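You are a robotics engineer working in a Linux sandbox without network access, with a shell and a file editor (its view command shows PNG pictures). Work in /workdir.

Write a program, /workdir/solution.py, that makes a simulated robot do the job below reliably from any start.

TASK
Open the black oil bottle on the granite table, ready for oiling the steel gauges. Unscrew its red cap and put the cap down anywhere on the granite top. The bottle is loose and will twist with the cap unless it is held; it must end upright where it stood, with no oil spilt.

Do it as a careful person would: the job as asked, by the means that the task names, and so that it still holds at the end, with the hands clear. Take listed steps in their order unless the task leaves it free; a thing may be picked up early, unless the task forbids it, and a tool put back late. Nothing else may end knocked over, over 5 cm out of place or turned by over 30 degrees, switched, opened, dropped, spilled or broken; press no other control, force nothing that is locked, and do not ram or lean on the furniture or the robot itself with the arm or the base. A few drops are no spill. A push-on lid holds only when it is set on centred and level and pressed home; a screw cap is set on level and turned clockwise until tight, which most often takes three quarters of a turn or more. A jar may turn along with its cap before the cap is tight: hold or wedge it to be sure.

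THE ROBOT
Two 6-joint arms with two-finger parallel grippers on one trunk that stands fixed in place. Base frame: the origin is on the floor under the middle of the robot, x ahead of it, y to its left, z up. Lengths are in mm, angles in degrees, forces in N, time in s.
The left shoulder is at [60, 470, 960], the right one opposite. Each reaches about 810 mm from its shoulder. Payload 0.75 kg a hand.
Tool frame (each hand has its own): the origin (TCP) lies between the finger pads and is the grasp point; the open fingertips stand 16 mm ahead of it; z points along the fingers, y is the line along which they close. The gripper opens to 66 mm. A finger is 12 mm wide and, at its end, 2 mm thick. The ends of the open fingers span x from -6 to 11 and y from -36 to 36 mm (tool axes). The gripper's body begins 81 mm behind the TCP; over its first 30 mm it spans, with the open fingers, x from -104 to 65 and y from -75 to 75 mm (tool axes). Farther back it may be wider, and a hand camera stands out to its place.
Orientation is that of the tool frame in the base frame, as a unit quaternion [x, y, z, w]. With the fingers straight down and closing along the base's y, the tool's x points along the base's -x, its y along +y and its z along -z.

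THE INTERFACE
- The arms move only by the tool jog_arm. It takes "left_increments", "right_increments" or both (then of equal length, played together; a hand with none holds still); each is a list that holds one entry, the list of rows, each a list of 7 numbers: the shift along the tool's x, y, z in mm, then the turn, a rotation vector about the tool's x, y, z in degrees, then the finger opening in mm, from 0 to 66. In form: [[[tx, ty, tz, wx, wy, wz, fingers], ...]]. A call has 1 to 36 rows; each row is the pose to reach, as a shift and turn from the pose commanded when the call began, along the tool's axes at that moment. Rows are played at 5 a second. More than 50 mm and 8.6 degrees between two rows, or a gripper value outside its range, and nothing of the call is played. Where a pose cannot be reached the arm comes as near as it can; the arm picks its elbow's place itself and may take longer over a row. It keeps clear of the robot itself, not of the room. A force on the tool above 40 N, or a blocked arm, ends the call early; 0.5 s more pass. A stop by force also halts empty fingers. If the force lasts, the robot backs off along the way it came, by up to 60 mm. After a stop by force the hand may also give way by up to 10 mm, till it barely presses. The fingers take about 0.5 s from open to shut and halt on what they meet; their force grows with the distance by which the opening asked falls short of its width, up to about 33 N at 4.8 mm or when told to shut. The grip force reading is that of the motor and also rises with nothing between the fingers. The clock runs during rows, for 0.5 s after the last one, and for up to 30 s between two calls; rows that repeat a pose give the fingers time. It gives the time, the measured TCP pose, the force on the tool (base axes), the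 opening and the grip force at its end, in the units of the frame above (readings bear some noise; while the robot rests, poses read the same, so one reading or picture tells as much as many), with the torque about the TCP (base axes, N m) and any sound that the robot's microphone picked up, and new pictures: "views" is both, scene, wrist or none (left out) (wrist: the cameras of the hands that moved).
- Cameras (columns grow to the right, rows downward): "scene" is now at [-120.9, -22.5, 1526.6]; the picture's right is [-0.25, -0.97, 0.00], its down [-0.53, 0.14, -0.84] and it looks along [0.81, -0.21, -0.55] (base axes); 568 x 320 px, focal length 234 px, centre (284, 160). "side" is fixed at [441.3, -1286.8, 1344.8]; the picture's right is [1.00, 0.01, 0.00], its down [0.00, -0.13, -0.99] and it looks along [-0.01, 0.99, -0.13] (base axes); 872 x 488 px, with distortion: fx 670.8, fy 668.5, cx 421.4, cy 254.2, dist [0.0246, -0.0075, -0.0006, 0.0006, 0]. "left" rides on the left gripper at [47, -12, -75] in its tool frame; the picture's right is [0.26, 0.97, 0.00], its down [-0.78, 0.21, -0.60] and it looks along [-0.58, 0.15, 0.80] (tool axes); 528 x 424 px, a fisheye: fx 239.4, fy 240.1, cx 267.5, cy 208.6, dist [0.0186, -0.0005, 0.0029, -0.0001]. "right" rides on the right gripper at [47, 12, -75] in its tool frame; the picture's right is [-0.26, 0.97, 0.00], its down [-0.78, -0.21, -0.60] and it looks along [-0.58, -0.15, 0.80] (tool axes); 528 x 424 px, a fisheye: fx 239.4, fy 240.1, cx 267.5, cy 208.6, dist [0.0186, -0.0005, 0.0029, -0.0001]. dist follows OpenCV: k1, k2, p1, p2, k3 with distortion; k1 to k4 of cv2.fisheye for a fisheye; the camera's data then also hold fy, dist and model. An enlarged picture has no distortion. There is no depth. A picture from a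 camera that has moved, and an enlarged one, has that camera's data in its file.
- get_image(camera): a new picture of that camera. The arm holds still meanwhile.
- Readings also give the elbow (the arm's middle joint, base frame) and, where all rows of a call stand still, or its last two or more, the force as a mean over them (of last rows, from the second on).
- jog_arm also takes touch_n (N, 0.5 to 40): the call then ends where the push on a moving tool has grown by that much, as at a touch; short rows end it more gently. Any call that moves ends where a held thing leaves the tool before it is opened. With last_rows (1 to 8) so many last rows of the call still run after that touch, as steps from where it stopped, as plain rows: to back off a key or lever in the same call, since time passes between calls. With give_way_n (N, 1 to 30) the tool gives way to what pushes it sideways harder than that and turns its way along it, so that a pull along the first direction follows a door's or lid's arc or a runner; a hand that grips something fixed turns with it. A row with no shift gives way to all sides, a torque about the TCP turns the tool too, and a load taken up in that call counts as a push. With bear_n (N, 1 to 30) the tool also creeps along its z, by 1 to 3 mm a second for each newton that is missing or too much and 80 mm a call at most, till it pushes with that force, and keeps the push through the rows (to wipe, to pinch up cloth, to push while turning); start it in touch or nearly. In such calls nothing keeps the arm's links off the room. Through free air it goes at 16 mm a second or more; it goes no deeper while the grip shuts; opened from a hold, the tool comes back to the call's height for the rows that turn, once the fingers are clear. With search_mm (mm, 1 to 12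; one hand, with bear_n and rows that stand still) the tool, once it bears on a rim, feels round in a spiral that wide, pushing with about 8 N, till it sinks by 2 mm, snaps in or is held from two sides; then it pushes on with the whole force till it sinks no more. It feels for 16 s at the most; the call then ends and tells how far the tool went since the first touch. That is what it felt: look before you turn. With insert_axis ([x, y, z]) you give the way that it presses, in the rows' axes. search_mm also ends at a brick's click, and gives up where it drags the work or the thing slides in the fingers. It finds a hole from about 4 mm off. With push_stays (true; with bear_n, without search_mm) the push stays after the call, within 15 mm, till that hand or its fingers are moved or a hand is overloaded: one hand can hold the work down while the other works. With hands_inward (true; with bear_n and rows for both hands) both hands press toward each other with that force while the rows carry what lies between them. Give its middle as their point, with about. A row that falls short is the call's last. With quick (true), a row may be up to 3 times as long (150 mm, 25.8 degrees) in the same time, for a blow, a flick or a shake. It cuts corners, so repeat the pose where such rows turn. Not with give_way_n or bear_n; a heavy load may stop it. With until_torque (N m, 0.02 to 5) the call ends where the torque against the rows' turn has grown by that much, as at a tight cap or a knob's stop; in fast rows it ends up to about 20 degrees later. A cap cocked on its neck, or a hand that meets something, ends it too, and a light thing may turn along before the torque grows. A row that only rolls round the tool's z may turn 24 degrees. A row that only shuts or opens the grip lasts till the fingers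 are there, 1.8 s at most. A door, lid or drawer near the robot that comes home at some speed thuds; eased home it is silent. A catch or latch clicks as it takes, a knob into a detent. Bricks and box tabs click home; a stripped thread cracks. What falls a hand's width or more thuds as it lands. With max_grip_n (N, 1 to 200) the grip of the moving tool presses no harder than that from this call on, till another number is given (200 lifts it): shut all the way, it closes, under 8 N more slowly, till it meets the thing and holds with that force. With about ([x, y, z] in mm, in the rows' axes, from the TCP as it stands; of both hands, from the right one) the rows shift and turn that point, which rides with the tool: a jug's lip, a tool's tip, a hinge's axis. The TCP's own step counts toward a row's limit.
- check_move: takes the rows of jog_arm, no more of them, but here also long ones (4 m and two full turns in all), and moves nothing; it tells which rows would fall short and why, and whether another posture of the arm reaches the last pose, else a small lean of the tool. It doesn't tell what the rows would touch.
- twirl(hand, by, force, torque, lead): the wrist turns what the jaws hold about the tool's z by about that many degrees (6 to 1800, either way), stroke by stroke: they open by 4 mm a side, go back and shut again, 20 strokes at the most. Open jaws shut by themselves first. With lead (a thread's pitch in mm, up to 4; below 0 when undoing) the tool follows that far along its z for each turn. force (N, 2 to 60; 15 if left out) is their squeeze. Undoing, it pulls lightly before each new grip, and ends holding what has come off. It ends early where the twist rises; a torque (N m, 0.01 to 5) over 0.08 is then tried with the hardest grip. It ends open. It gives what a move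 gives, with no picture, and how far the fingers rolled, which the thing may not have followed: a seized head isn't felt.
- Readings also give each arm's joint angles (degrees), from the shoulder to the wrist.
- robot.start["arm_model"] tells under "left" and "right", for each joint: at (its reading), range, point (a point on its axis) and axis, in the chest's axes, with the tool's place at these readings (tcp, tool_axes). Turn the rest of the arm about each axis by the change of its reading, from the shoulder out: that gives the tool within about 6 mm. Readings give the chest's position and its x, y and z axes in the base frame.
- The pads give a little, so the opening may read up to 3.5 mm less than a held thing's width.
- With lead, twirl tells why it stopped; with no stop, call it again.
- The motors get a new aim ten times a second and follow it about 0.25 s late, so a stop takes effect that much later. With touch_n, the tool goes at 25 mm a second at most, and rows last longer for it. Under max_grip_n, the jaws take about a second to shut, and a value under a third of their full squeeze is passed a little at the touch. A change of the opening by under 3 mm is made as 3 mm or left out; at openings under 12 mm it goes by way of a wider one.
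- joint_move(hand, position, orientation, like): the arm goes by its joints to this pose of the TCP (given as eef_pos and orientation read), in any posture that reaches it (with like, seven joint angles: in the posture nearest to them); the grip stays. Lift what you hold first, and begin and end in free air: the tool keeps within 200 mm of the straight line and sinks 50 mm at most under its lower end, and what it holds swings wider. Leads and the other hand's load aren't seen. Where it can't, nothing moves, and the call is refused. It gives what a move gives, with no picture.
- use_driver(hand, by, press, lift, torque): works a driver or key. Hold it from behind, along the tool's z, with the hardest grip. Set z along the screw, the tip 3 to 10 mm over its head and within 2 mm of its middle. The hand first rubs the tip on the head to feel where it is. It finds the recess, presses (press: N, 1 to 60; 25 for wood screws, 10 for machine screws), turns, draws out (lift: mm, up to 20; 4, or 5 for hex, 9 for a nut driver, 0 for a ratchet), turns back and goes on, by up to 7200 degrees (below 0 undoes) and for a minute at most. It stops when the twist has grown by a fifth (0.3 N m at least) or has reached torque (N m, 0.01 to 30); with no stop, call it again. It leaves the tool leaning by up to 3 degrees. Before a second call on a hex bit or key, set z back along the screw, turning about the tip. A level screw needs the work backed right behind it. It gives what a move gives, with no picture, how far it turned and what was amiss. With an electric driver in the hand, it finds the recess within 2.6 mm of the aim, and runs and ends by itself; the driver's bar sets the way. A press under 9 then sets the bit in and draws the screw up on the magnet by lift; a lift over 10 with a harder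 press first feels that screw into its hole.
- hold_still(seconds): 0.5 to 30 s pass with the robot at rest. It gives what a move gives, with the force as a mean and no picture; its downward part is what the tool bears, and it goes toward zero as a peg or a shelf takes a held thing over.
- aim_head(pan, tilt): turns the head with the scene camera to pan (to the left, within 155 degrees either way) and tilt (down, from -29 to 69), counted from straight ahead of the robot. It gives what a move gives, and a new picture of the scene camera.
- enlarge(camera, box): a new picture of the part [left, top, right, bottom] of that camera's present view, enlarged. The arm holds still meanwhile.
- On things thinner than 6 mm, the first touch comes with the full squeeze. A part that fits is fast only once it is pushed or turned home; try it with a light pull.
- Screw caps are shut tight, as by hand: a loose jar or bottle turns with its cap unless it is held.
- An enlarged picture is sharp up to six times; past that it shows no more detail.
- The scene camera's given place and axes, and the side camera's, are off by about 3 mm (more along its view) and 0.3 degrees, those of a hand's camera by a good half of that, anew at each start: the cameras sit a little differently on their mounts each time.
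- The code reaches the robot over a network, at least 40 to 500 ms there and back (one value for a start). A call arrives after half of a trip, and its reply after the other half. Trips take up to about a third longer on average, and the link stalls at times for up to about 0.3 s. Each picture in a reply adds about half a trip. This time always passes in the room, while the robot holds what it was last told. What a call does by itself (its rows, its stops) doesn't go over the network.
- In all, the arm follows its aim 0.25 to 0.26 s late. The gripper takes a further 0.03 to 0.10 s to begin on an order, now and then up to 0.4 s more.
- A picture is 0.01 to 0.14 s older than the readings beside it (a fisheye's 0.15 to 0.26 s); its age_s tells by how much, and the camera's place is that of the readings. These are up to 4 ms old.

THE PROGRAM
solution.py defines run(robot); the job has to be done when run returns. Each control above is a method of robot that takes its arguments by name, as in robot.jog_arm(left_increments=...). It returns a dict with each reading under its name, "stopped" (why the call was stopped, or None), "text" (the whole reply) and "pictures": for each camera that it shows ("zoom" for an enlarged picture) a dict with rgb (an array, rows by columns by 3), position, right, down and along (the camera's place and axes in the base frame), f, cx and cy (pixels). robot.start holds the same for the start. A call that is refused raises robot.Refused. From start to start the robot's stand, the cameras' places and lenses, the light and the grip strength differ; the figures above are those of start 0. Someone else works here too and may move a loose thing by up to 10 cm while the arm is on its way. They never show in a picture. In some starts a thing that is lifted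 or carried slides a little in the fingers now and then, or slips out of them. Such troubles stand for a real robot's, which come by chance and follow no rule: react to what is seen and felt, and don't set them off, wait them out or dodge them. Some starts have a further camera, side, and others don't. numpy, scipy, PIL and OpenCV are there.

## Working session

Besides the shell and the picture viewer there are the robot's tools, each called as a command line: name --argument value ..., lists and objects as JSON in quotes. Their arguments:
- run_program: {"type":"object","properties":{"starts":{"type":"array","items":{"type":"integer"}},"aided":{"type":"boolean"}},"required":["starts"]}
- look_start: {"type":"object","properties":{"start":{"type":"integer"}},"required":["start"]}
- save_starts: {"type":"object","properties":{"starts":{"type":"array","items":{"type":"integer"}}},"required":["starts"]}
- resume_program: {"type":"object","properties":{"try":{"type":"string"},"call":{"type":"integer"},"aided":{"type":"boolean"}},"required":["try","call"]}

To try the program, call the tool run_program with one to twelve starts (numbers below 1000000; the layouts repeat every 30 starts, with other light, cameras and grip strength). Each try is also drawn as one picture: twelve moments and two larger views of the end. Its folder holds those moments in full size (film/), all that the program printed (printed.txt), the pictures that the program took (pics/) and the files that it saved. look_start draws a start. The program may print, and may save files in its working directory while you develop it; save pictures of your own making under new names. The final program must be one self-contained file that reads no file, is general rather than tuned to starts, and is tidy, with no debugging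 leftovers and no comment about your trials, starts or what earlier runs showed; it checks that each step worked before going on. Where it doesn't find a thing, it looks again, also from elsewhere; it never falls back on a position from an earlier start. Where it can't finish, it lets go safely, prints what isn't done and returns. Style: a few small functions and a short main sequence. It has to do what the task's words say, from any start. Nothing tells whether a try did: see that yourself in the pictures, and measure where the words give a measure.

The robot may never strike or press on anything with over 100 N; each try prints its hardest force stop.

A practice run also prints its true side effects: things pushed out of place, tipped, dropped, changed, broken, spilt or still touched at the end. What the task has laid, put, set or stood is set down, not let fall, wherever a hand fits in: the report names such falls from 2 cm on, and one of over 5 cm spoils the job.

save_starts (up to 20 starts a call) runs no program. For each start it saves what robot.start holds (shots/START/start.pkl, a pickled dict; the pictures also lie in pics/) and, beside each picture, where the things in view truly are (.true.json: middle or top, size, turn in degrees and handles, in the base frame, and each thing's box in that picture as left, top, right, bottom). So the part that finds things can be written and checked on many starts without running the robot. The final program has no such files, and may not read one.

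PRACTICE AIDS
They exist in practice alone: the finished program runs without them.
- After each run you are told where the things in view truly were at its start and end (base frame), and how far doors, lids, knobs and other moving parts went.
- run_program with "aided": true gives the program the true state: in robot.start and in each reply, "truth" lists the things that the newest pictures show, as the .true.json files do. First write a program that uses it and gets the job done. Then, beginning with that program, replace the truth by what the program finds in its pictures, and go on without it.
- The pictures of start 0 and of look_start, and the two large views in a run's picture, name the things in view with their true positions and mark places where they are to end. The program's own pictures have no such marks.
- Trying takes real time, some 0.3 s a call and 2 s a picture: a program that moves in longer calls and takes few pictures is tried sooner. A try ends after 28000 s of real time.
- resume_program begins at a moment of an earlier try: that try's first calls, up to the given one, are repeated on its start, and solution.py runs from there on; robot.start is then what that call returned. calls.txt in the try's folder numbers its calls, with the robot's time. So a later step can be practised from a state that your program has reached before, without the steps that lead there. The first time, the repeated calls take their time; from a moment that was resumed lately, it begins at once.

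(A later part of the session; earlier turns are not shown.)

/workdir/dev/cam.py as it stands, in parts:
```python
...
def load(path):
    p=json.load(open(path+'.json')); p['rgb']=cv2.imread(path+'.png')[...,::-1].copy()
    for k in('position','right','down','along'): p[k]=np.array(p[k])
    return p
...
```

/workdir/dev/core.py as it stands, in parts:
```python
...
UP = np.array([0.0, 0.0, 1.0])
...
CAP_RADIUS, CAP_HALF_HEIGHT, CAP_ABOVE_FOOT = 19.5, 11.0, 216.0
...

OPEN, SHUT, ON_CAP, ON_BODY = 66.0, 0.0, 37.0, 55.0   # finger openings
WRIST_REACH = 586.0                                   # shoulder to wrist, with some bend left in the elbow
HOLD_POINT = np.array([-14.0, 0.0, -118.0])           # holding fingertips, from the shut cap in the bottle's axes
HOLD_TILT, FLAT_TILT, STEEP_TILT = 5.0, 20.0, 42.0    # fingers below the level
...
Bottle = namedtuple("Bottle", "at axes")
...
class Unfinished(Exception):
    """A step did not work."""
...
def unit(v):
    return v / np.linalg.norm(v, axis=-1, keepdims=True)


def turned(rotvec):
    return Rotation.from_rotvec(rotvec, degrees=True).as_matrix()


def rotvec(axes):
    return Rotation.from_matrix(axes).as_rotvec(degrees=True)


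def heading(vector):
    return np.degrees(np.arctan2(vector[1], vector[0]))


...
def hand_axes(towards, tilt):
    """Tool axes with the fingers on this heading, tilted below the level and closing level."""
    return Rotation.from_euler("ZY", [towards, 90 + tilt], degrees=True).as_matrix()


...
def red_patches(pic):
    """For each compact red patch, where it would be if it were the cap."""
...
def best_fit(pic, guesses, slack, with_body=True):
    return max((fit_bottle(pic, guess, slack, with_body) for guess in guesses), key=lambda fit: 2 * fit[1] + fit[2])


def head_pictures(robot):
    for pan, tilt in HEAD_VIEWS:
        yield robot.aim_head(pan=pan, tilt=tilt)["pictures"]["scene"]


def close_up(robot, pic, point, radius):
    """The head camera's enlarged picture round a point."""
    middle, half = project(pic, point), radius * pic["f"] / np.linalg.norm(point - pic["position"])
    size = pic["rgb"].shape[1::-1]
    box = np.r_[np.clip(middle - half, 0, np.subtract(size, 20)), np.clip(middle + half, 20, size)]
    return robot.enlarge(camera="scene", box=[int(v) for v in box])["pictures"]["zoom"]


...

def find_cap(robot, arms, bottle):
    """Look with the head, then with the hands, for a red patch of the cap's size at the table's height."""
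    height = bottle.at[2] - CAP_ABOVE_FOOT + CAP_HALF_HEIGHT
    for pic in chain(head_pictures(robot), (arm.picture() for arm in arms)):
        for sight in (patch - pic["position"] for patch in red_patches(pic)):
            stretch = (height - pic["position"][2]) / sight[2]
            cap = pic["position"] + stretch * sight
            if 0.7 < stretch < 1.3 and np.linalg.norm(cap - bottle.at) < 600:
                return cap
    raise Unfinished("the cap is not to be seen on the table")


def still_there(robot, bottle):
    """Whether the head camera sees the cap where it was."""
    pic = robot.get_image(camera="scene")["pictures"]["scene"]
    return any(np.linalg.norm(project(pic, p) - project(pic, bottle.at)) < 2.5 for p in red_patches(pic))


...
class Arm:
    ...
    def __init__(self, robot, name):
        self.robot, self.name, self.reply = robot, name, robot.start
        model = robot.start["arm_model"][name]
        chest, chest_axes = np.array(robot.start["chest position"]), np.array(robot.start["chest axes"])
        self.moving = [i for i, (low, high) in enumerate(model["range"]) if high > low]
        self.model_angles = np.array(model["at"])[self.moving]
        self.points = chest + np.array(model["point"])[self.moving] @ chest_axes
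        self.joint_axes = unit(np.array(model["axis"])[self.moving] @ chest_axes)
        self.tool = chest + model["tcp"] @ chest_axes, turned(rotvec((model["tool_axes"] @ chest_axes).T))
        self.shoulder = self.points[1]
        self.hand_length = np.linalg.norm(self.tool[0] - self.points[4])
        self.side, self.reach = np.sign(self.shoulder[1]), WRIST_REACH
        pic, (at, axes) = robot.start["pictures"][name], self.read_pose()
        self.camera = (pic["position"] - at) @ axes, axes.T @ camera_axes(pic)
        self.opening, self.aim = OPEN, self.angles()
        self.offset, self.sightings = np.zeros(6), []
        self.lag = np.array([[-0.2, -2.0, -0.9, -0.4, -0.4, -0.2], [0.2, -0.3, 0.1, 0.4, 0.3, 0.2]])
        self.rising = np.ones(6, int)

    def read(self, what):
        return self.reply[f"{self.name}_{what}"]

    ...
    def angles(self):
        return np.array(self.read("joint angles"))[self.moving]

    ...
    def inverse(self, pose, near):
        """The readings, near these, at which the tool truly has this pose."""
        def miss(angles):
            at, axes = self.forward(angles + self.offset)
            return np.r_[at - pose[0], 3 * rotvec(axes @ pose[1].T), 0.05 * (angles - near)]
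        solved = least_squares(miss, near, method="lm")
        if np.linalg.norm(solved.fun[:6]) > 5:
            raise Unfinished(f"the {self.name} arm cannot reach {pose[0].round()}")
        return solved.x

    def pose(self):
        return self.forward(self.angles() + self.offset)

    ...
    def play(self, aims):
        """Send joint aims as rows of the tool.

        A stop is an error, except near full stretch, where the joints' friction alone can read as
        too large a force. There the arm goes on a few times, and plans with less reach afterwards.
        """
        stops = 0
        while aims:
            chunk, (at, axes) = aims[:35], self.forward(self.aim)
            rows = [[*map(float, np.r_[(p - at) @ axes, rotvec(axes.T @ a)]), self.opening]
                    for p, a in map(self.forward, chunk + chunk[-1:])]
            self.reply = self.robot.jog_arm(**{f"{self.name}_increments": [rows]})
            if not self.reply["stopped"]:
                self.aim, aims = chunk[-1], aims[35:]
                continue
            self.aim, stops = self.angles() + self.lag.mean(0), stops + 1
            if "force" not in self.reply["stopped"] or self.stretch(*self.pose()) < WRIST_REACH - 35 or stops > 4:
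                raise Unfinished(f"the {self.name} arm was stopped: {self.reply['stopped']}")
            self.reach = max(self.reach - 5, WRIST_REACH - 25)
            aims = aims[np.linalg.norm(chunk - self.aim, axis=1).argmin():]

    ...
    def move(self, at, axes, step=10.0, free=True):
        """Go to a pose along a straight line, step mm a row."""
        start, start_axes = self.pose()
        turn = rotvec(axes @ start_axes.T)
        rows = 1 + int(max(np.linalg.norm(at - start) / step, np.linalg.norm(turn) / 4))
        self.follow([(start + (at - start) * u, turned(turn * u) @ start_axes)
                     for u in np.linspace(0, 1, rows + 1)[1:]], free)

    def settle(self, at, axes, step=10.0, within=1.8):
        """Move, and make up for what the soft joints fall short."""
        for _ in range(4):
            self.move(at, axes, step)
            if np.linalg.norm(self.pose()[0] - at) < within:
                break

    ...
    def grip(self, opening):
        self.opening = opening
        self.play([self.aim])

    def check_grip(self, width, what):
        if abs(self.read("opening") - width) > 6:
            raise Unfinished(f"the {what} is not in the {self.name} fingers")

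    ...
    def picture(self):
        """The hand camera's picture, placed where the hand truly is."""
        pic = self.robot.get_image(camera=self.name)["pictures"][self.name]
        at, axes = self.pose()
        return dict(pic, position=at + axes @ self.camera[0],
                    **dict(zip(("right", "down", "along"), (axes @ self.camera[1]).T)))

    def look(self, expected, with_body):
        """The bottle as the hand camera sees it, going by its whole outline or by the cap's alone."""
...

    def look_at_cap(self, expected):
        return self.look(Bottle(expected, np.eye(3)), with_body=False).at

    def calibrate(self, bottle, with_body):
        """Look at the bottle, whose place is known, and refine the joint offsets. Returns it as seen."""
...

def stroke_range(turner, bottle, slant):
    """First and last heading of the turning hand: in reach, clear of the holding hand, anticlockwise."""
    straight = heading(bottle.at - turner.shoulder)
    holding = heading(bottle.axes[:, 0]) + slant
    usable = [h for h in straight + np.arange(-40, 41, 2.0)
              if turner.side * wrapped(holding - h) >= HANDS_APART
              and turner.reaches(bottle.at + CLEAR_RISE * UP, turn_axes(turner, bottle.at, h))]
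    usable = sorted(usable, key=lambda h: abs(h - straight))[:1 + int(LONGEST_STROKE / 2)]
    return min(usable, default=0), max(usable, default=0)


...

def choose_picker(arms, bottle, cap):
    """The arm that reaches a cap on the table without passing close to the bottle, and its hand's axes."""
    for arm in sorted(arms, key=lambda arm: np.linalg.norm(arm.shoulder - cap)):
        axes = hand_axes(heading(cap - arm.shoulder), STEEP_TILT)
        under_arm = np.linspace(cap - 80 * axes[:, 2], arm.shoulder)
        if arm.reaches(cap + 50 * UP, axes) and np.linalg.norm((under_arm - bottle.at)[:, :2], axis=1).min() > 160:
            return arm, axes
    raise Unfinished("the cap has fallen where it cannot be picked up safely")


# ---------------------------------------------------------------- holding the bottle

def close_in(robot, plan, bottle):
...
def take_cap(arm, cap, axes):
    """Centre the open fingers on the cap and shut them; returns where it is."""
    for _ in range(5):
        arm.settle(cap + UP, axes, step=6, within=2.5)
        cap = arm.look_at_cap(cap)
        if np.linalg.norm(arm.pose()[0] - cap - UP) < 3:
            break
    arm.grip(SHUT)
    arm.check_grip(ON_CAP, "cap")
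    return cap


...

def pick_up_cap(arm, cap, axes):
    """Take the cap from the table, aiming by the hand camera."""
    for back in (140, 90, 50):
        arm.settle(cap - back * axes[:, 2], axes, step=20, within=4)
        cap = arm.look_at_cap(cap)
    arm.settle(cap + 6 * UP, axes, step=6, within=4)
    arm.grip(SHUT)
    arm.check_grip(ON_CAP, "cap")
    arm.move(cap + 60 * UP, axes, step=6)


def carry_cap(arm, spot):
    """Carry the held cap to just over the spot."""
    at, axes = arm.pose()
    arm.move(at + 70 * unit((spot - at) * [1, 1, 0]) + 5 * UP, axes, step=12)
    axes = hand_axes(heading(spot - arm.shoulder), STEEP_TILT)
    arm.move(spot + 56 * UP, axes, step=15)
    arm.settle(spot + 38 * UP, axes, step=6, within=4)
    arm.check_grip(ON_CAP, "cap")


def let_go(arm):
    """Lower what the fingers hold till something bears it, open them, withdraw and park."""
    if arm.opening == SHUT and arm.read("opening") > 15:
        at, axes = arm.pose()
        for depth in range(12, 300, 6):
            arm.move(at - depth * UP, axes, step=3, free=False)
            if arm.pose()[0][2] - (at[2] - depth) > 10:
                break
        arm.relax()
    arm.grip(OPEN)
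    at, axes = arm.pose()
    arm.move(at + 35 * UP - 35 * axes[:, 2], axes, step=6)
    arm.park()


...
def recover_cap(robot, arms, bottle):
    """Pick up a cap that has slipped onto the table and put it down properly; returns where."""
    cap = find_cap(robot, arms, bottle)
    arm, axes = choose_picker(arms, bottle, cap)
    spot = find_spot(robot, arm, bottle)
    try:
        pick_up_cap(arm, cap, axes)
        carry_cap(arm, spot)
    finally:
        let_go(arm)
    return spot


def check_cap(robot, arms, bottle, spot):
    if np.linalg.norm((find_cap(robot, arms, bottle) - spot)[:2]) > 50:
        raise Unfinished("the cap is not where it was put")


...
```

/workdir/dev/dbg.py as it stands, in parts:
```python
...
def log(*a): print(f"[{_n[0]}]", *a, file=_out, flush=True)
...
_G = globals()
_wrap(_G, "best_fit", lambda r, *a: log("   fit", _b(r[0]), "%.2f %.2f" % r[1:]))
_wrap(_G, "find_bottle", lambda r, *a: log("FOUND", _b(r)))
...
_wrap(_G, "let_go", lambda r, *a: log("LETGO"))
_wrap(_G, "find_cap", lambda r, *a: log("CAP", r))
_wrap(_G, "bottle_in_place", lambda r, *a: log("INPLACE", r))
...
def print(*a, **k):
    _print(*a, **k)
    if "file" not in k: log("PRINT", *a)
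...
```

```bash
cd /workdir/dev && cp core.py core_v5.py && python - <<'EOF'
s=open('core.py').read()
def rep(a,b):
    global s
    assert s.count(a)==1,(s.count(a),a)
    s=s.replace(a,b)

i=s.index('def find_cap('); j=s.index('def still_there(')
s=s[:i]+'''def find_cap(robot, arms, near):
    """Look with the head, then with the hands, for the cap lying flat or on its rim near a point of the table."""
    attitudes = [np.eye(3)] + [hand_axes(towards, 0) for towards in range(0, 180, 30)]
    for pic in chain(head_pictures(robot), (arm.picture() for arm in arms)):
        for patch in sorted(red_patches(pic), key=lambda patch: np.linalg.norm(patch - near)):
            stretch = (near[2] + CAP_HALF_HEIGHT - pic["position"][2]) / (patch - pic["position"])[2]
            at = pic["position"] + stretch * (patch - pic["position"])
            if 0.7 < stretch < 1.3 and np.linalg.norm(at - near) < 600:
                view = pic if pic.get("model") == "fisheye" else close_up(robot, pic, at, 160)
                cap, _, share = best_fit(view, [Bottle(at, axes) for axes in attitudes], [3] * 3, with_body=False)
                if share > 0.7:
                    return cap._replace(at=at)
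    raise Unfinished("the cap is not to be seen on the table")


'''+s[j:]

rep('''        self.model_angles = np.array(model["at"])[self.moving]
''','''        self.model_angles, self.limits = np.array(model["at"])[self.moving], np.array(model["range"])[self.moving].T
''')
rep('''        if np.linalg.norm(solved.fun[:6]) > 5:
''','''        if np.linalg.norm(solved.fun[:6]) > 5 or np.any(solved.x != np.clip(solved.x, *self.limits)):
''')
rep('''            if not self.reply["stopped"]:
                self.aim, aims = chunk[-1], aims[35:]
                continue
            self.aim, stops = self.angles() + self.lag.mean(0), stops + 1
            if "force" not in self.reply["stopped"] or self.stretch(*self.pose()) < WRIST_REACH - 35 or stops > 4:
                raise Unfinished(f"the {self.name} arm was stopped: {self.reply['stopped']}")
''','''            why = self.reply["stopped"] or ("out of reach" if "out of reach" in self.reply["text"] else None)
            if not why:
                self.aim, aims = chunk[-1], aims[35:]
                continue
            self.aim, stops = self.angles() + self.lag.mean(0), stops + 1
            if "force" not in why or self.stretch(*self.pose()) < WRIST_REACH - 35 or stops > 4:
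                raise Unfinished(f"the {self.name} arm was stopped: {why}")
''')
rep('''    def check_grip(self, width, what):
        if abs(self.read("opening") - width) > 6:
''','''    def check_grip(self, widths, what):
        if not widths[0] < self.read("opening") < widths[1]:
''')
rep('''OPEN, SHUT, ON_CAP, ON_BODY = 66.0, 0.0, 37.0, 55.0   # finger openings
''','''OPEN, SHUT = 66.0, 0.0                                # finger openings
ON_BODY, ON_RIM, ON_CAP = (49, 61), (31, 43), (15, 48)  # the same on the bottle, round the cap, and on it any way
''')
rep('''    def look_at_cap(self, expected):
        return self.look(Bottle(expected, np.eye(3)), with_body=False).at

''','')
rep('''        cap = arm.look_at_cap(cap)
        if np.linalg.norm(arm.pose()[0] - cap - UP) < 3:
            break
    arm.grip(SHUT)
    arm.check_grip(ON_CAP, "cap")
''','''        cap = arm.look(Bottle(cap, np.eye(3)), with_body=False).at
        if np.linalg.norm(arm.pose()[0] - cap - UP) < 3:
            break
    arm.grip(SHUT)
    arm.check_grip(ON_RIM, "cap")
''')
rep('''def stroke_range(''','''def table_axes(arm, point):
    """The hand's axes at a point of the table: away from the shoulder, and steep enough to keep the wrist bent."""
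    way = point - arm.shoulder
    return hand_axes(heading(way), np.interp(np.linalg.norm(way[:2]), [400, 640], [60, STEEP_TILT]))


def stroke_range(''')
i=s.index('def choose_picker('); j=s.index('# ---------------------------------------------------------------- holding the bottle')
s=s[:i]+'''def choose_picker(arms, bottle, cap):
    """The arm that reaches a cap on the table without folding up or passing close to the bottle."""
    for arm in sorted(arms, key=lambda arm: np.linalg.norm(arm.shoulder - cap)):
        axes = table_axes(arm, cap)
        under_arm = np.linspace(cap - 80 * axes[:, 2], arm.shoulder)
        clear = np.linalg.norm((under_arm - bottle.at)[:, :2], axis=1).min() > 160
        if clear and 270 < arm.stretch(cap + 50 * UP, axes) < arm.reach:
            return arm
    raise Unfinished("the cap has fallen where it cannot be picked up safely")


'''+s[j:]
i=s.index('def pick_up_cap('); j=s.index('def carry_cap(')
s=s[:i]+'''def pick_up_cap(arm, cap):
    """Take the cap from the table, aiming by the hand camera."""
    axes = table_axes(arm, cap.at)
    for back in (140, 90, 50):
        arm.settle(cap.at - back * axes[:, 2], axes, step=20, within=4)
        cap = arm.look(cap, with_body=False)
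    arm.settle(cap.at + 6 * UP, axes, step=6, within=4)
    arm.grip(SHUT)
    arm.check_grip(ON_CAP, "cap")
    arm.move(cap.at + 60 * UP, axes, step=6)


'''+s[j:]
rep('''    axes = hand_axes(heading(spot - arm.shoulder), STEEP_TILT)
    arm.move(spot + 56''','''    axes = table_axes(arm, spot)
    arm.move(spot + 56''')
rep('''arm.read("opening") > 15:''','''arm.read("opening") > ON_CAP[0]:''')
rep('''    cap = find_cap(robot, arms, bottle)
    arm, axes = choose_picker(arms, bottle, cap)
''','''    cap = find_cap(robot, arms, bottle.at - CAP_ABOVE_FOOT * UP)
    arm = choose_picker(arms, bottle, cap.at)
''')
rep("pick_up_cap(arm, cap, axes)\n        carry","pick_up_cap(arm, cap)\n        carry")
rep('''def check_cap(robot, arms, bottle, spot):
    if np.linalg.norm((find_cap(robot, arms, bottle) - spot)[:2]) > 50:
''','''def check_cap(robot, arms, spot):
    if np.linalg.norm((find_cap(robot, arms, spot).at - spot)[:2]) > 50:
''')
rep("check_cap(robot, arms, bottle, spot)\n","check_cap(robot, arms, spot)\n")
open('core.py','w').write(s)
d=open('dbg.py').read()
d=d.replace('log("CAP", r))','log("CAP", r.at, r.axes[:, 2]))')
open('dbg.py','w').write(d)
EOF
cat > test_drop.py <<'EOF'


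# ======== development test: let the cap go somewhere along the first carry
_carry = carry_cap; _dropped = []
def carry_cap(arm, spot):
    if _dropped: return _carry(arm, spot)
    _dropped.append(1)
    st = arm.robot.start["head pan, tilt"]
    u = np.random.default_rng(int(abs(st[0]) * 1000 + st[1] * 10)).uniform(0, 0.8)
    at, axes = arm.pose()
    p = at + 70 * unit((spot - at) * [1, 1, 0]) + 5 * UP
    arm.move(p, axes, step=12)
    turn = rotvec(table_axes(arm, spot) @ axes.T)
    arm.move(p + u * (spot + 56 * UP - p), turned(turn * u) @ axes, step=15)
    log("DROP", u)
    arm.grip(OPEN); arm.grip(SHUT)
    raise Unfinished("simulated slip")
EOF
cat core.py dbg.py test_drop.py > ../solution.py; grep -h -o "^.\{0,200\}out of reach.\{0,10\}" ../runs/01[1-3]*/dbg.txt | head -2; python -c "
import pickle
s=pickle.load(open('/workdir/shots/0/start.pkl','rb')); print('reach' in s['text'], 'out of reach' in s['text'])"
```

```text
False False
```

run_program --starts '[0,1,2,3,4,5,6,7,8,11]' --aided true

```text
start 0: the program crashed; ended at 183 s after 113 calls; force stops 0; side effects: none; picture: runs/015_start0/film.png
truly, at the start (base frame, mm): slideway oil bottle middle [530.0, 50.0, 991.0], turned 0.0 degrees; lid middle [530.0, 50.0, 1095.0], turned 0.0 degrees; try square middle [600.0, -280.0, 884.0], turned -90.0 degrees; sponge middle [400.0, -130.0, 896.0]
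truly, at the end (base frame, mm): slideway oil bottle middle [526.0, 58.0, 991.0], turned 1.0 degrees; lid middle [531.0, 258.0, 891.0], turned 66.0 degrees; try square middle [600.0, -280.0, 884.0], turned -90.0 degrees; sponge middle [400.0, -130.0, 896.0]
Starting afresh: simulated slip
Traceback (most recent call last):
  File "solution.py", line 813, in run
    try: _run(_Robot(robot))
         ~~~~^^^^^^^^^^^^^^^
  File "solution.py", line 751, in run
    spot = open_bottle(robot, arms, bottle) if capped else recover_cap(robot, arms, bottle)
                                                           ~~~~~~~~~~~^^^^^^^^^^^^^^^^^^^^^
  File "solution.py", line 718, in recover_cap
    cap = find_cap(robot, arms, bottle.at - CAP_ABOVE_FOOT * UP)
  File "solution.py", line 786, in g
    r = f(*a, **k); after(r, *a, **k); return r
  File "solution.py", line 255, in find_cap
    cap, _, share = best_fit(view, [Bottle(at, axes) for axes in attitudes], [3] * 3, with_body=False)
                    ~~~~~~~~^^^^^^^^^^^^^^^^^^^^^^^^^^^^^^^^^^^^^^^^^^^^^^^^^^^^^^^^^^^^^^^^^^^^^^^^^^
  File "solution.py", line 786, in g
    r = f(*a, **k); after(r, *a, **k); return r
                    ~~~~~^^^^^^^^^^^^
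TypeError: <lambda>() got an unexpected keyword argument 'with_body'

start 1: the program crashed; ended at 215 s after 122 calls; force stops 0; side effects: none; picture: runs/015_start1/film.png
truly, at the start (base frame, mm): slideway oil bottle middle [580.0, 50.0, 991.0], turned 0.0 degrees; lid middle [580.0, 50.0, 1095.0], turned 0.0 degrees
truly, at the end (base frame, mm): slideway oil bottle middle [581.0, 51.0, 991.0], turned 3.0 degrees; lid middle [482.0, 183.0, 891.0], turned -144.0 degrees
Starting afresh: simulated slip
Traceback (most recent call last):
  File "solution.py", line 813, in run
    try: _run(_Robot(robot))
         ~~~~^^^^^^^^^^^^^^^
  File "solution.py", line 751, in run
    spot = open_bottle(robot, arms, bottle) if capped else recover_cap(robot, arms, bottle)
                                                           ~~~~~~~~~~~^^^^^^^^^^^^^^^^^^^^^
  File "solution.py", line 718, in recover_cap
    cap = find_cap(robot, arms, bottle.at - CAP_ABOVE_FOOT * UP)
  File "solution.py", line 786, in g
    r = f(*a, **k); after(r, *a, **k); return r
  File "solution.py", line 255, in find_cap
    cap, _, share = best_fit(view, [Bottle(at, axes) for axes in attitudes], [3] * 3, with_body=False)
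                    ~~~~~~~~^^^^^^^^^^^^^^^^^^^^^^^^^^^^^^^^^^^^^^^^^^^^^^^^^^^^^^^^^^^^^^^^^^^^^^^^^^
  File "solution.py", line 786, in g
    r = f(*a, **k); after(r, *a, **k); return r
                    ~~~~~^^^^^^^^^^^^
TypeError: <lambda>() got an unexpected keyword argument 'with_body'

start 2: the program crashed; ended at 216 s after 143 calls; force stops 0; side effects: none; picture: runs/015_start2/film.png
truly, at the start (base frame, mm): slideway oil bottle middle [580.0, 0.0, 991.0], turned 0.0 degrees; sponge middle [450.0, -180.0, 896.0]; try square middle [650.0, -330.0, 884.0], turned -90.0 degrees
truly, at the end (base frame, mm): slideway oil bottle middle [581.0, 3.0, 991.0], turned -1.0 degrees; lid middle [455.0, 241.0, 891.0], turned -155.0 degrees; sponge middle [450.0, -180.0, 896.0]; try square middle [650.0, -330.0, 884.0], turned -90.0 degrees
Starting afresh: simulated slip
Traceback (most recent call last):
  File "solution.py", line 813, in run
    try: _run(_Robot(robot))
         ~~~~^^^^^^^^^^^^^^^
  File "solution.py", line 751, in run
    spot = open_bottle(robot, arms, bottle) if capped else recover_cap(robot, arms, bottle)
                                                           ~~~~~~~~~~~^^^^^^^^^^^^^^^^^^^^^
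  File "solution.py", line 718, in recover_cap
    cap = find_cap(robot, arms, bottle.at - CAP_ABOVE_FOOT * UP)
  File "solution.py", line 786, in g
    r = f(*a, **k); after(r, *a, **k); return r
  File "solution.py", line 255, in find_cap
    cap, _, share = best_fit(view, [Bottle(at, axes) for axes in attitudes], [3] * 3, with_body=False)
                    ~~~~~~~~^^^^^^^^^^^^^^^^^^^^^^^^^^^^^^^^^^^^^^^^^^^^^^^^^^^^^^^^^^^^^^^^^^^^^^^^^^
  File "solution.py", line 786, in g
    r = f(*a, **k); after(r, *a, **k); return r
                    ~~~~~^^^^^^^^^^^^
TypeError: <lambda>() got an unexpected keyword argument 'with_body'

start 3: the program crashed; ended at 172 s after 107 calls; force stops 0; side effects: none; picture: runs/015_start3/film.png
truly, at the start (base frame, mm): slideway oil bottle middle [530.0, 50.0, 991.0], turned 0.0 degrees; lid middle [530.0, 50.0, 1095.0], turned 0.0 degrees; try square middle [600.0, -280.0, 884.0], turned -90.0 degrees; sponge middle [400.0, -130.0, 896.0]
truly, at the end (base frame, mm): slideway oil bottle middle [528.0, 52.0, 991.0], turned 2.0 degrees; try square middle [600.0, -280.0, 884.0], turned -90.0 degrees; sponge middle [400.0, -130.0, 896.0]
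Starting afresh: simulated slip
Traceback (most recent call last):
  File "solution.py", line 813, in run
    try: _run(_Robot(robot))
         ~~~~^^^^^^^^^^^^^^^
  File "solution.py", line 751, in run
    spot = open_bottle(robot, arms, bottle) if capped else recover_cap(robot, arms, bottle)
                                                           ~~~~~~~~~~~^^^^^^^^^^^^^^^^^^^^^
  File "solution.py", line 718, in recover_cap
    cap = find_cap(robot, arms, bottle.at - CAP_ABOVE_FOOT * UP)
  File "solution.py", line 786, in g
    r = f(*a, **k); after(r, *a, **k); return r
  File "solution.py", line 255, in find_cap
    cap, _, share = best_fit(view, [Bottle(at, axes) for axes in attitudes], [3] * 3, with_body=False)
                    ~~~~~~~~^^^^^^^^^^^^^^^^^^^^^^^^^^^^^^^^^^^^^^^^^^^^^^^^^^^^^^^^^^^^^^^^^^^^^^^^^^
  File "solution.py", line 786, in g
    r = f(*a, **k); after(r, *a, **k); return r
                    ~~~~~^^^^^^^^^^^^
TypeError: <lambda>() got an unexpected keyword argument 'with_body'

start 4: the program crashed; ended at 167 s after 104 calls; force stops 0; side effects: none; picture: runs/015_start4/film.png
truly, at the start (base frame, mm): slideway oil bottle middle [580.0, 50.0, 991.0], turned 0.0 degrees; lid middle [580.0, 50.0, 1095.0], turned 0.0 degrees
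truly, at the end (base frame, mm): slideway oil bottle middle [581.0, 52.0, 991.0], turned 1.0 degrees
Starting afresh: simulated slip
Traceback (most recent call last):
  File "solution.py", line 813, in run
    try: _run(_Robot(robot))
         ~~~~^^^^^^^^^^^^^^^
  File "solution.py", line 751, in run
    spot = open_bottle(robot, arms, bottle) if capped else recover_cap(robot, arms, bottle)
                                                           ~~~~~~~~~~~^^^^^^^^^^^^^^^^^^^^^
  File "solution.py", line 718, in recover_cap
    cap = find_cap(robot, arms, bottle.at - CAP_ABOVE_FOOT * UP)
  File "solution.py", line 786, in g
    r = f(*a, **k); after(r, *a, **k); return r
  File "solution.py", line 255, in find_cap
    cap, _, share = best_fit(view, [Bottle(at, axes) for axes in attitudes], [3] * 3, with_body=False)
                    ~~~~~~~~^^^^^^^^^^^^^^^^^^^^^^^^^^^^^^^^^^^^^^^^^^^^^^^^^^^^^^^^^^^^^^^^^^^^^^^^^^
  File "solution.py", line 786, in g
    r = f(*a, **k); after(r, *a, **k); return r
                    ~~~~~^^^^^^^^^^^^
TypeError: <lambda>() got an unexpected keyword argument 'with_body'

start 5: the program crashed; ended at 217 s after 134 calls; force stops 0; side effects: way oil/cap on the floor; picture: runs/015_start5/film.png
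truly, at the start (base frame, mm): slideway oil bottle middle [580.0, 0.0, 991.0], turned 0.0 degrees; sponge middle [450.0, -180.0, 896.0]; try square middle [650.0, -330.0, 884.0], turned -90.0 degrees
truly, at the end (base frame, mm): slideway oil bottle middle [582.0, 2.0, 991.0], turned 0.0 degrees; sponge middle [450.0, -180.0, 896.0]; try square middle [650.0, -330.0, 884.0], turned -90.0 degrees
Starting afresh: simulated slip
Starting afresh: the cap is not to be seen on the table
Traceback (most recent call last):
  File "solution.py", line 813, in run
    try: _run(_Robot(robot))
         ~~~~^^^^^^^^^^^^^^^
  File "solution.py", line 751, in run
    spot = open_bottle(robot, arms, bottle) if capped else recover_cap(robot, arms, bottle)
                                                           ~~~~~~~~~~~^^^^^^^^^^^^^^^^^^^^^
  File "solution.py", line 718, in recover_cap
    cap = find_cap(robot, arms, bottle.at - CAP_ABOVE_FOOT * UP)
  File "solution.py", line 786, in g
    r = f(*a, **k); after(r, *a, **k); return r
  File "solution.py", line 255, in find_cap
    cap, _, share = best_fit(view, [Bottle(at, axes) for axes in attitudes], [3] * 3, with_body=False)
                    ~~~~~~~~^^^^^^^^^^^^^^^^^^^^^^^^^^^^^^^^^^^^^^^^^^^^^^^^^^^^^^^^^^^^^^^^^^^^^^^^^^
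  File "solution.py", line 786, in g
    r = f(*a, **k); after(r, *a, **k); return r
                    ~~~~~^^^^^^^^^^^^
TypeError: <lambda>() got an unexpected keyword argument 'with_body'

start 6: the program crashed; ended at 170 s after 121 calls; force stops 0; side effects: none; picture: runs/015_start6/film.png
truly, at the start (base frame, mm): slideway oil bottle middle [530.0, 50.0, 991.0], turned 0.0 degrees; try square middle [600.0, -280.0, 884.0], turned -90.0 degrees; sponge middle [400.0, -130.0, 896.0]
truly, at the end (base frame, mm): slideway oil bottle middle [533.0, 51.0, 991.0], turned 0.0 degrees; lid middle [502.0, 225.0, 891.0], turned -75.0 degrees; try square middle [600.0, -280.0, 884.0], turned -90.0 degrees; sponge middle [400.0, -130.0, 896.0]
Starting afresh: simulated slip
Traceback (most recent call last):
  File "solution.py", line 813, in run
    try: _run(_Robot(robot))
         ~~~~^^^^^^^^^^^^^^^
  File "solution.py", line 751, in run
    spot = open_bottle(robot, arms, bottle) if capped else recover_cap(robot, arms, bottle)
                                                           ~~~~~~~~~~~^^^^^^^^^^^^^^^^^^^^^
  File "solution.py", line 718, in recover_cap
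    cap = find_cap(robot, arms, bottle.at - CAP_ABOVE_FOOT * UP)
  File "solution.py", line 786, in g
    r = f(*a, **k); after(r, *a, **k); return r
  File "solution.py", line 255, in find_cap
    cap, _, share = best_fit(view, [Bottle(at, axes) for axes in attitudes], [3] * 3, with_body=False)
                    ~~~~~~~~^^^^^^^^^^^^^^^^^^^^^^^^^^^^^^^^^^^^^^^^^^^^^^^^^^^^^^^^^^^^^^^^^^^^^^^^^^
  File "solution.py", line 786, in g
    r = f(*a, **k); after(r, *a, **k); return r
                    ~~~~~^^^^^^^^^^^^
TypeError: <lambda>() got an unexpected keyword argument 'with_body'

start 7: the program crashed; ended at 189 s after 104 calls; force stops 0; side effects: none; picture: runs/015_start7/film.png
truly, at the start (base frame, mm): slideway oil bottle middle [580.0, 50.0, 991.0], turned 0.0 degrees
truly, at the end (base frame, mm): slideway oil bottle middle [581.0, 50.0, 991.0], turned 3.0 degrees; lid middle [547.0, 198.0, 891.0], turned -88.0 degrees
Starting afresh: simulated slip
Traceback (most recent call last):
  File "solution.py", line 813, in run
    try: _run(_Robot(robot))
         ~~~~^^^^^^^^^^^^^^^
  File "solution.py", line 751, in run
    spot = open_bottle(robot, arms, bottle) if capped else recover_cap(robot, arms, bottle)
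                                                           ~~~~~~~~~~~^^^^^^^^^^^^^^^^^^^^^
  File "solution.py", line 718, in recover_cap
    cap = find_cap(robot, arms, bottle.at - CAP_ABOVE_FOOT * UP)
  File "solution.py", line 786, in g
    r = f(*a, **k); after(r, *a, **k); return r
  File "solution.py", line 255, in find_cap
    cap, _, share = best_fit(view, [Bottle(at, axes) for axes in attitudes], [3] * 3, with_body=False)
                    ~~~~~~~~^^^^^^^^^^^^^^^^^^^^^^^^^^^^^^^^^^^^^^^^^^^^^^^^^^^^^^^^^^^^^^^^^^^^^^^^^^
  File "solution.py", line 786, in g
    r = f(*a, **k); after(r, *a, **k); return r
                    ~~~~~^^^^^^^^^^^^
TypeError: <lambda>() got an unexpected keyword argument 'with_body'

start 8: the program crashed; ended at 171 s after 117 calls; force stops 0; side effects: none; picture: runs/015_start8/film.png
truly, at the start (base frame, mm): slideway oil bottle middle [580.0, 0.0, 991.0], turned 0.0 degrees; sponge middle [450.0, -180.0, 896.0]; try square middle [650.0, -330.0, 884.0], turned -90.0 degrees
truly, at the end (base frame, mm): slideway oil bottle middle [579.0, 4.0, 991.0], turned 0.0 degrees; lid middle [478.0, 218.0, 891.0], turned -159.0 degrees; sponge middle [450.0, -180.0, 896.0]; try square middle [650.0, -330.0, 884.0], turned -90.0 degrees
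Starting afresh: simulated slip
Traceback (most recent call last):
  File "solution.py", line 813, in run
    try: _run(_Robot(robot))
         ~~~~^^^^^^^^^^^^^^^
  File "solution.py", line 751, in run
    spot = open_bottle(robot, arms, bottle) if capped else recover_cap(robot, arms, bottle)
                                                           ~~~~~~~~~~~^^^^^^^^^^^^^^^^^^^^^
  File "solution.py", line 718, in recover_cap
    cap = find_cap(robot, arms, bottle.at - CAP_ABOVE_FOOT * UP)
  File "solution.py", line 786, in g
    r = f(*a, **k); after(r, *a, **k); return r
  File "solution.py", line 255, in find_cap
    cap, _, share = best_fit(view, [Bottle(at, axes) for axes in attitudes], [3] * 3, with_body=False)
                    ~~~~~~~~^^^^^^^^^^^^^^^^^^^^^^^^^^^^^^^^^^^^^^^^^^^^^^^^^^^^^^^^^^^^^^^^^^^^^^^^^^
  File "solution.py", line 786, in g
    r = f(*a, **k); after(r, *a, **k); return r
                    ~~~~~^^^^^^^^^^^^
TypeError: <lambda>() got an unexpected keyword argument 'with_body'

start 11: the program crashed; ended at 203 s after 121 calls; force stops 0; side effects: none; picture: runs/015_start11/film.png
truly, at the start (base frame, mm): slideway oil bottle middle [580.0, 0.0, 991.0], turned 0.0 degrees; sponge middle [450.0, -180.0, 896.0]; try square middle [650.0, -330.0, 884.0], turned -90.0 degrees
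truly, at the end (base frame, mm): slideway oil bottle middle [580.0, 3.0, 991.0], turned 1.0 degrees; sponge middle [450.0, -180.0, 896.0]; try square middle [650.0, -330.0, 884.0], turned -90.0 degrees
Starting afresh: simulated slip
Traceback (most recent call last):
  File "solution.py", line 813, in run
    try: _run(_Robot(robot))
         ~~~~^^^^^^^^^^^^^^^
  File "solution.py", line 751, in run
    spot = open_bottle(robot, arms, bottle) if capped else recover_cap(robot, arms, bottle)
                                                           ~~~~~~~~~~~^^^^^^^^^^^^^^^^^^^^^
  File "solution.py", line 718, in recover_cap
    cap = find_cap(robot, arms, bottle.at - CAP_ABOVE_FOOT * UP)
  File "solution.py", line 786, in g
    r = f(*a, **k); after(r, *a, **k); return r
  File "solution.py", line 255, in find_cap
    cap, _, share = best_fit(view, [Bottle(at, axes) for axes in attitudes], [3] * 3, with_body=False)
                    ~~~~~~~~^^^^^^^^^^^^^^^^^^^^^^^^^^^^^^^^^^^^^^^^^^^^^^^^^^^^^^^^^^^^^^^^^^^^^^^^^^
  File "solution.py", line 786, in g
    r = f(*a, **k); after(r, *a, **k); return r
                    ~~~~~^^^^^^^^^^^^
TypeError: <lambda>() got an unexpected keyword argument 'with_body'
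```

```bash
cd /workdir/dev && sed -i 's/lambda r, \*a: /lambda r, *a, **k: /g' dbg.py && python stats.py 015 | cut -c1-30,70-230; for d in ../runs/015_*; do echo $d $(grep DROP $d/dbg.txt) $(grep -o "('lid[^)]*)" $d/dbg.txt | tail -1); done; grep -E "TRUTH|LIFTED|DROP|LETGO|push r|grip r" ../runs/015_start0/dbg.txt | cut -c1-150 | awk 'NR%3==0' | tail -22; cat core.py dbg.py test_drop.py > ../solution.py
```

```text
015_start0 F 28 29 elbow 52.9 ] | bottle tilt 1 yaw 1.0 span [5. 8. 1.] score 0.1 lid [531.0, 258.0, 891.0] tilt 180  Starting afresh: simulated slip TRACEBACK
015_start1 F 31 31 elbow 55.5 0.5, 12.7] | bottle tilt 0 yaw 3.0 span [2. 2. 1.] score 0.13 lid [482.0, 183.0, 891.0] tilt 180  Starting afresh: simulated slip TRACEBACK
015_start11 F 32 27 elbow 46.7 8.5] | bottle tilt 0 yaw 1.0 span [0. 3. 1.] score 0.04 lid [511.0, 179.0, 891.0] tilt 0  Starting afresh: simulated slip TRACEBACK
015_start2 F 31 28 elbow 48.3 6.3] | bottle tilt 1 yaw 1.0 span [2. 4. 1.] score 0.1 lid [455.0, 241.0, 891.0] tilt 180  Starting afresh: simulated slip TRACEBACK
015_start3 F 31 29 elbow 50.5  | bottle tilt 1 yaw 2.0 span [2. 3. 1.] score 0.02 lid [540.0, 149.0, 891.0] tilt 0  Starting afresh: simulated slip TRACEBACK
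015_start4 F 31 30 elbow 48.7  | bottle tilt 0 yaw 1.0 span [1. 2. 1.] score 0.15 lid [649.0, 147.0, 891.0] tilt 180  Starting afresh: simulated slip TRACEBACK
015_start5 F 30 23 elbow 49.8 , 11.8] | bottle tilt 0 yaw 0 span [3. 2. 1.] score 0.02 lid [505.0, 446.0, 908.0] tilt 136  Starting afresh: simulated slip  Starting afresh: the cap is not to 
015_start6 F 34 32 elbow 48.5 | bottle tilt 1 yaw 0 span [4. 3. 1.] score 0.11 lid [502.0, 225.0, 891.0] tilt 0  Starting afresh: simulated slip TRACEBACK
015_start7 F 32 28 elbow 52.4 5] | bottle tilt 0 yaw 3.0 span [1. 2. 1.] score 0.13 lid [547.0, 198.0, 891.0] tilt 0  Starting afresh: simulated slip TRACEBACK
015_start8 F 32 21 elbow 47.2 , 11.5] | bottle tilt 0 yaw 0 span [2. 4. 1.] score 0.01 lid [478.0, 218.0, 891.0] tilt 180  Starting afresh: simulated slip TRACEBACK
../runs/015_start0 [87] DROP 0.24970898025546956 ('lid', [531.0, 258.0, 891.0], 66.0, 180)
../runs/015_start1 [96] DROP 0.3852566720206036 ('lid', [482.0, 183.0, 891.0], -144.0, 180)
../runs/015_start11 [95] DROP 0.4912029282981064 ('lid', [511.0, 179.0, 891.0], -87.0, 0)
../runs/015_start2 [118] DROP 0.6934881443068157 ('lid', [455.0, 241.0, 891.0], -155.0, 180)
../runs/015_start3 [80] DROP 0.2742132560435153 ('lid', [540.0, 149.0, 891.0], -103.0, 0)
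../runs/015_start4 [79] DROP 0.42808534510434293 ('lid', [649.0, 147.0, 891.0], -136.0, 180)
../runs/015_start5 [94] DROP 0.33898076646333086 ('lid', [505.0, 446.0, 908.0], 92.0, 136)
../runs/015_start6 [94] DROP 0.5957405290328995 ('lid', [502.0, 225.0, 891.0], -75.0, 0)
../runs/015_start7 [78] DROP 0.4250338499423615 ('lid', [547.0, 198.0, 891.0], -88.0, 0)
../runs/015_start8 [91] DROP 0.6588489817743945 ('lid', [478.0, 218.0, 891.0], -159.0, 180)
[26]   TRUTH [('sli', [531.0, 51.0, 992.0], 0.0, 0), ('lid', [531.0, 51.0, 1096.0], 0.0, 0)]
[28]   TRUTH [('sli', [531.0, 51.0, 992.0], 0.0, 1), ('lid', [532.0, 52.0, 1096.0], 0.0, 1)]
[42]   TRUTH [('sli', [530.0, 53.0, 992.0], 0.0, 0), ('lid', [531.0, 53.0, 1096.0], 47.0, 0)]
[50]   TRUTH [('sli', [530.0, 53.0, 992.0], 0.0, 0), ('lid', [531.0, 53.0, 1096.0], 46.0, 0)]
[53]   TRUTH [('sli', [530.0, 55.0, 991.0], 0.0, 0), ('lid', [530.0, 55.0, 1097.0], 94.0, 0)]
[59]   TRUTH [('sli', [528.0, 56.0, 992.0], 1.0, 0), ('lid', [528.0, 56.0, 1097.0], 143.0, 0)]
[68]   TRUTH [('sli', [526.0, 58.0, 992.0], 1.0, 0), ('lid', [525.0, 58.0, 1098.0], -168.0, 0)]
[76]   TRUTH [('sli', [526.0, 58.0, 992.0], 1.0, 0), ('lid', [526.0, 57.0, 1098.0], -119.0, 0)]
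[82]   TRUTH [('sli', [526.0, 58.0, 992.0], 1.0, 0), ('lid', [525.0, 58.0, 1098.0], -118.0, 0)]
[85]   TRUTH [('sli', [526.0, 58.0, 992.0], 1.0, 0), ('lid', [524.0, 58.0, 1134.0], -88.0, 1)]
[87]   TRUTH [('sli', [526.0, 58.0, 991.0], 1.0, 0), ('lid', [528.0, 162.0, 1090.0], -84.0, 4)]
[89]   TRUTH [('sli', [526.0, 58.0, 991.0], 1.0, 0), ('lid', [531.0, 258.0, 891.0], 66.0, 180)]
[94]   TRUTH [('sli', [526.0, 58.0, 991.0], 1.0, 0), ('lid', [531.0, 258.0, 891.0], 66.0, 180)]
```

run_program --starts '[0,1,2,3,4,5,6,7,8,11]' --aided true

```text
start 0: the program ran to its end; ended at 261 s after 173 calls; force stops 0; side effects: way oil/cap on the floor; picture: runs/016_start0/film.png
truly, at the start (base frame, mm): slideway oil bottle middle [530.0, 50.0, 991.0], turned 0.0 degrees; lid middle [530.0, 50.0, 1095.0], turned 0.0 degrees; try square middle [600.0, -280.0, 884.0], turned -90.0 degrees; sponge middle [400.0, -130.0, 896.0]
truly, at the end (base frame, mm): slideway oil bottle middle [527.0, 55.0, 991.0], turned 0.0 degrees; try square middle [600.0, -280.0, 884.0], turned -90.0 degrees; sponge middle [400.0, -130.0, 896.0]; drive shaft middle [650.0, 350.0, 891.0], turned -80.0 degrees
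Starting afresh: simulated slip
Starting afresh: the cap is not to be seen on the table
Starting afresh: the cap is not to be seen on the table
Starting afresh: the cap is not to be seen on the table
Starting afresh: the cap is not to be seen on the table
Starting afresh: the cap is not to be seen on the table
Not done: the cap is not to be seen on the table

start 1: the program ran to its end; ended at 259 s after 143 calls; force stops 0; side effects: none; picture: runs/016_start1/film.png
truly, at the start (base frame, mm): slideway oil bottle middle [580.0, 50.0, 991.0], turned 0.0 degrees; lid middle [580.0, 50.0, 1095.0], turned 0.0 degrees
truly, at the end (base frame, mm): slideway oil bottle middle [580.0, 53.0, 991.0], turned 3.0 degrees; lid middle [579.0, 329.0, 891.0], turned -43.0 degrees
Starting afresh: simulated slip

start 2: the program ran to its end; ended at 247 s after 157 calls; force stops 0; side effects: none; picture: runs/016_start2/film.png
truly, at the start (base frame, mm): slideway oil bottle middle [580.0, 0.0, 991.0], turned 0.0 degrees; sponge middle [450.0, -180.0, 896.0]; try square middle [650.0, -330.0, 884.0], turned -90.0 degrees
truly, at the end (base frame, mm): slideway oil bottle middle [580.0, 2.0, 991.0], turned -1.0 degrees; lid middle [583.0, 348.0, 891.0], turned -153.0 degrees; sponge middle [450.0, -180.0, 896.0]; try square middle [650.0, -330.0, 884.0], turned -90.0 degrees
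Starting afresh: simulated slip

start 3: the program ran to its end; ended at 223 s after 140 calls; force stops 0; side effects: none; picture: runs/016_start3/film.png
truly, at the start (base frame, mm): slideway oil bottle middle [530.0, 50.0, 991.0], turned 0.0 degrees; lid middle [530.0, 50.0, 1095.0], turned 0.0 degrees; try square middle [600.0, -280.0, 884.0], turned -90.0 degrees; sponge middle [400.0, -130.0, 896.0]
truly, at the end (base frame, mm): slideway oil bottle middle [529.0, 51.0, 991.0], turned 1.0 degrees; lid middle [521.0, 352.0, 891.0], turned -70.0 degrees; try square middle [600.0, -280.0, 884.0], turned -90.0 degrees; sponge middle [400.0, -130.0, 896.0]
Starting afresh: simulated slip

start 4: the program ran to its end; ended at 208 s after 131 calls; force stops 0; side effects: none; picture: runs/016_start4/film.png
truly, at the start (base frame, mm): slideway oil bottle middle [580.0, 50.0, 991.0], turned 0.0 degrees; lid middle [580.0, 50.0, 1095.0], turned 0.0 degrees
truly, at the end (base frame, mm): slideway oil bottle middle [580.0, 52.0, 991.0], turned 2.0 degrees; lid middle [518.0, 304.0, 891.0], turned -95.0 degrees; try square middle [650.0, -280.0, 884.0], turned -90.0 degrees
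Starting afresh: simulated slip

start 5: the program ran to its end; ended at 248 s after 148 calls; force stops 0; side effects: none; picture: runs/016_start5/film.png
truly, at the start (base frame, mm): slideway oil bottle middle [580.0, 0.0, 991.0], turned 0.0 degrees; sponge middle [450.0, -180.0, 896.0]; try square middle [650.0, -330.0, 884.0], turned -90.0 degrees
truly, at the end (base frame, mm): slideway oil bottle middle [582.0, 2.0, 991.0], turned 0.0 degrees; lid middle [528.0, 272.0, 891.0], turned -70.0 degrees; sponge middle [450.0, -180.0, 896.0]; try square middle [650.0, -330.0, 884.0], turned -90.0 degrees
Starting afresh: simulated slip

start 6: the program ran to its end; ended at 201 s after 138 calls; force stops 0; side effects: none; picture: runs/016_start6/film.png
truly, at the start (base frame, mm): slideway oil bottle middle [530.0, 50.0, 991.0], turned 0.0 degrees; try square middle [600.0, -280.0, 884.0], turned -90.0 degrees; sponge middle [400.0, -130.0, 896.0]
truly, at the end (base frame, mm): slideway oil bottle middle [532.0, 52.0, 991.0], turned 0.0 degrees; lid middle [477.0, 347.0, 891.0], turned -143.0 degrees; try square middle [600.0, -280.0, 884.0], turned -90.0 degrees; sponge middle [400.0, -130.0, 896.0]
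Starting afresh: simulated slip

start 7: the program ran to its end; ended at 288 s after 177 calls; force stops 0; side effects: none; picture: runs/016_start7/film.png
truly, at the start (base frame, mm): slideway oil bottle middle [580.0, 50.0, 991.0], turned 0.0 degrees
truly, at the end (base frame, mm): slideway oil bottle middle [580.0, 51.0, 991.0], turned 2.0 degrees
Starting afresh: simulated slip
Starting afresh: the cap has fallen where it cannot be picked up safely
Starting afresh: the cap has fallen where it cannot be picked up safely
Starting afresh: the cap has fallen where it cannot be picked up safely
Starting afresh: the cap has fallen where it cannot be picked up safely
Starting afresh: the cap has fallen where it cannot be picked up safely
Not done: the cap has fallen where it cannot be picked up safely

start 8: the program ran to its end; ended at 216 s after 149 calls; force stops 0; side effects: none; picture: runs/016_start8/film.png
truly, at the start (base frame, mm): slideway oil bottle middle [580.0, 0.0, 991.0], turned 0.0 degrees; sponge middle [450.0, -180.0, 896.0]; try square middle [650.0, -330.0, 884.0], turned -90.0 degrees
truly, at the end (base frame, mm): slideway oil bottle middle [580.0, 3.0, 991.0], turned 0.0 degrees; lid middle [576.0, 331.0, 891.0], turned -154.0 degrees; sponge middle [450.0, -180.0, 896.0]; try square middle [650.0, -330.0, 884.0], turned -90.0 degrees
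Starting afresh: simulated slip

start 11: the program ran to its end; ended at 255 s after 154 calls; force stops 0; side effects: none; picture: runs/016_start11/film.png
truly, at the start (base frame, mm): slideway oil bottle middle [580.0, 0.0, 991.0], turned 0.0 degrees; sponge middle [450.0, -180.0, 896.0]; try square middle [650.0, -330.0, 884.0], turned -90.0 degrees
truly, at the end (base frame, mm): slideway oil bottle middle [580.0, 4.0, 991.0], turned 0.0 degrees; lid middle [576.0, 322.0, 891.0], turned -70.0 degrees; sponge middle [450.0, -180.0, 896.0]; try square middle [650.0, -330.0, 884.0], turned -90.0 degrees
Starting afresh: simulated slip
```

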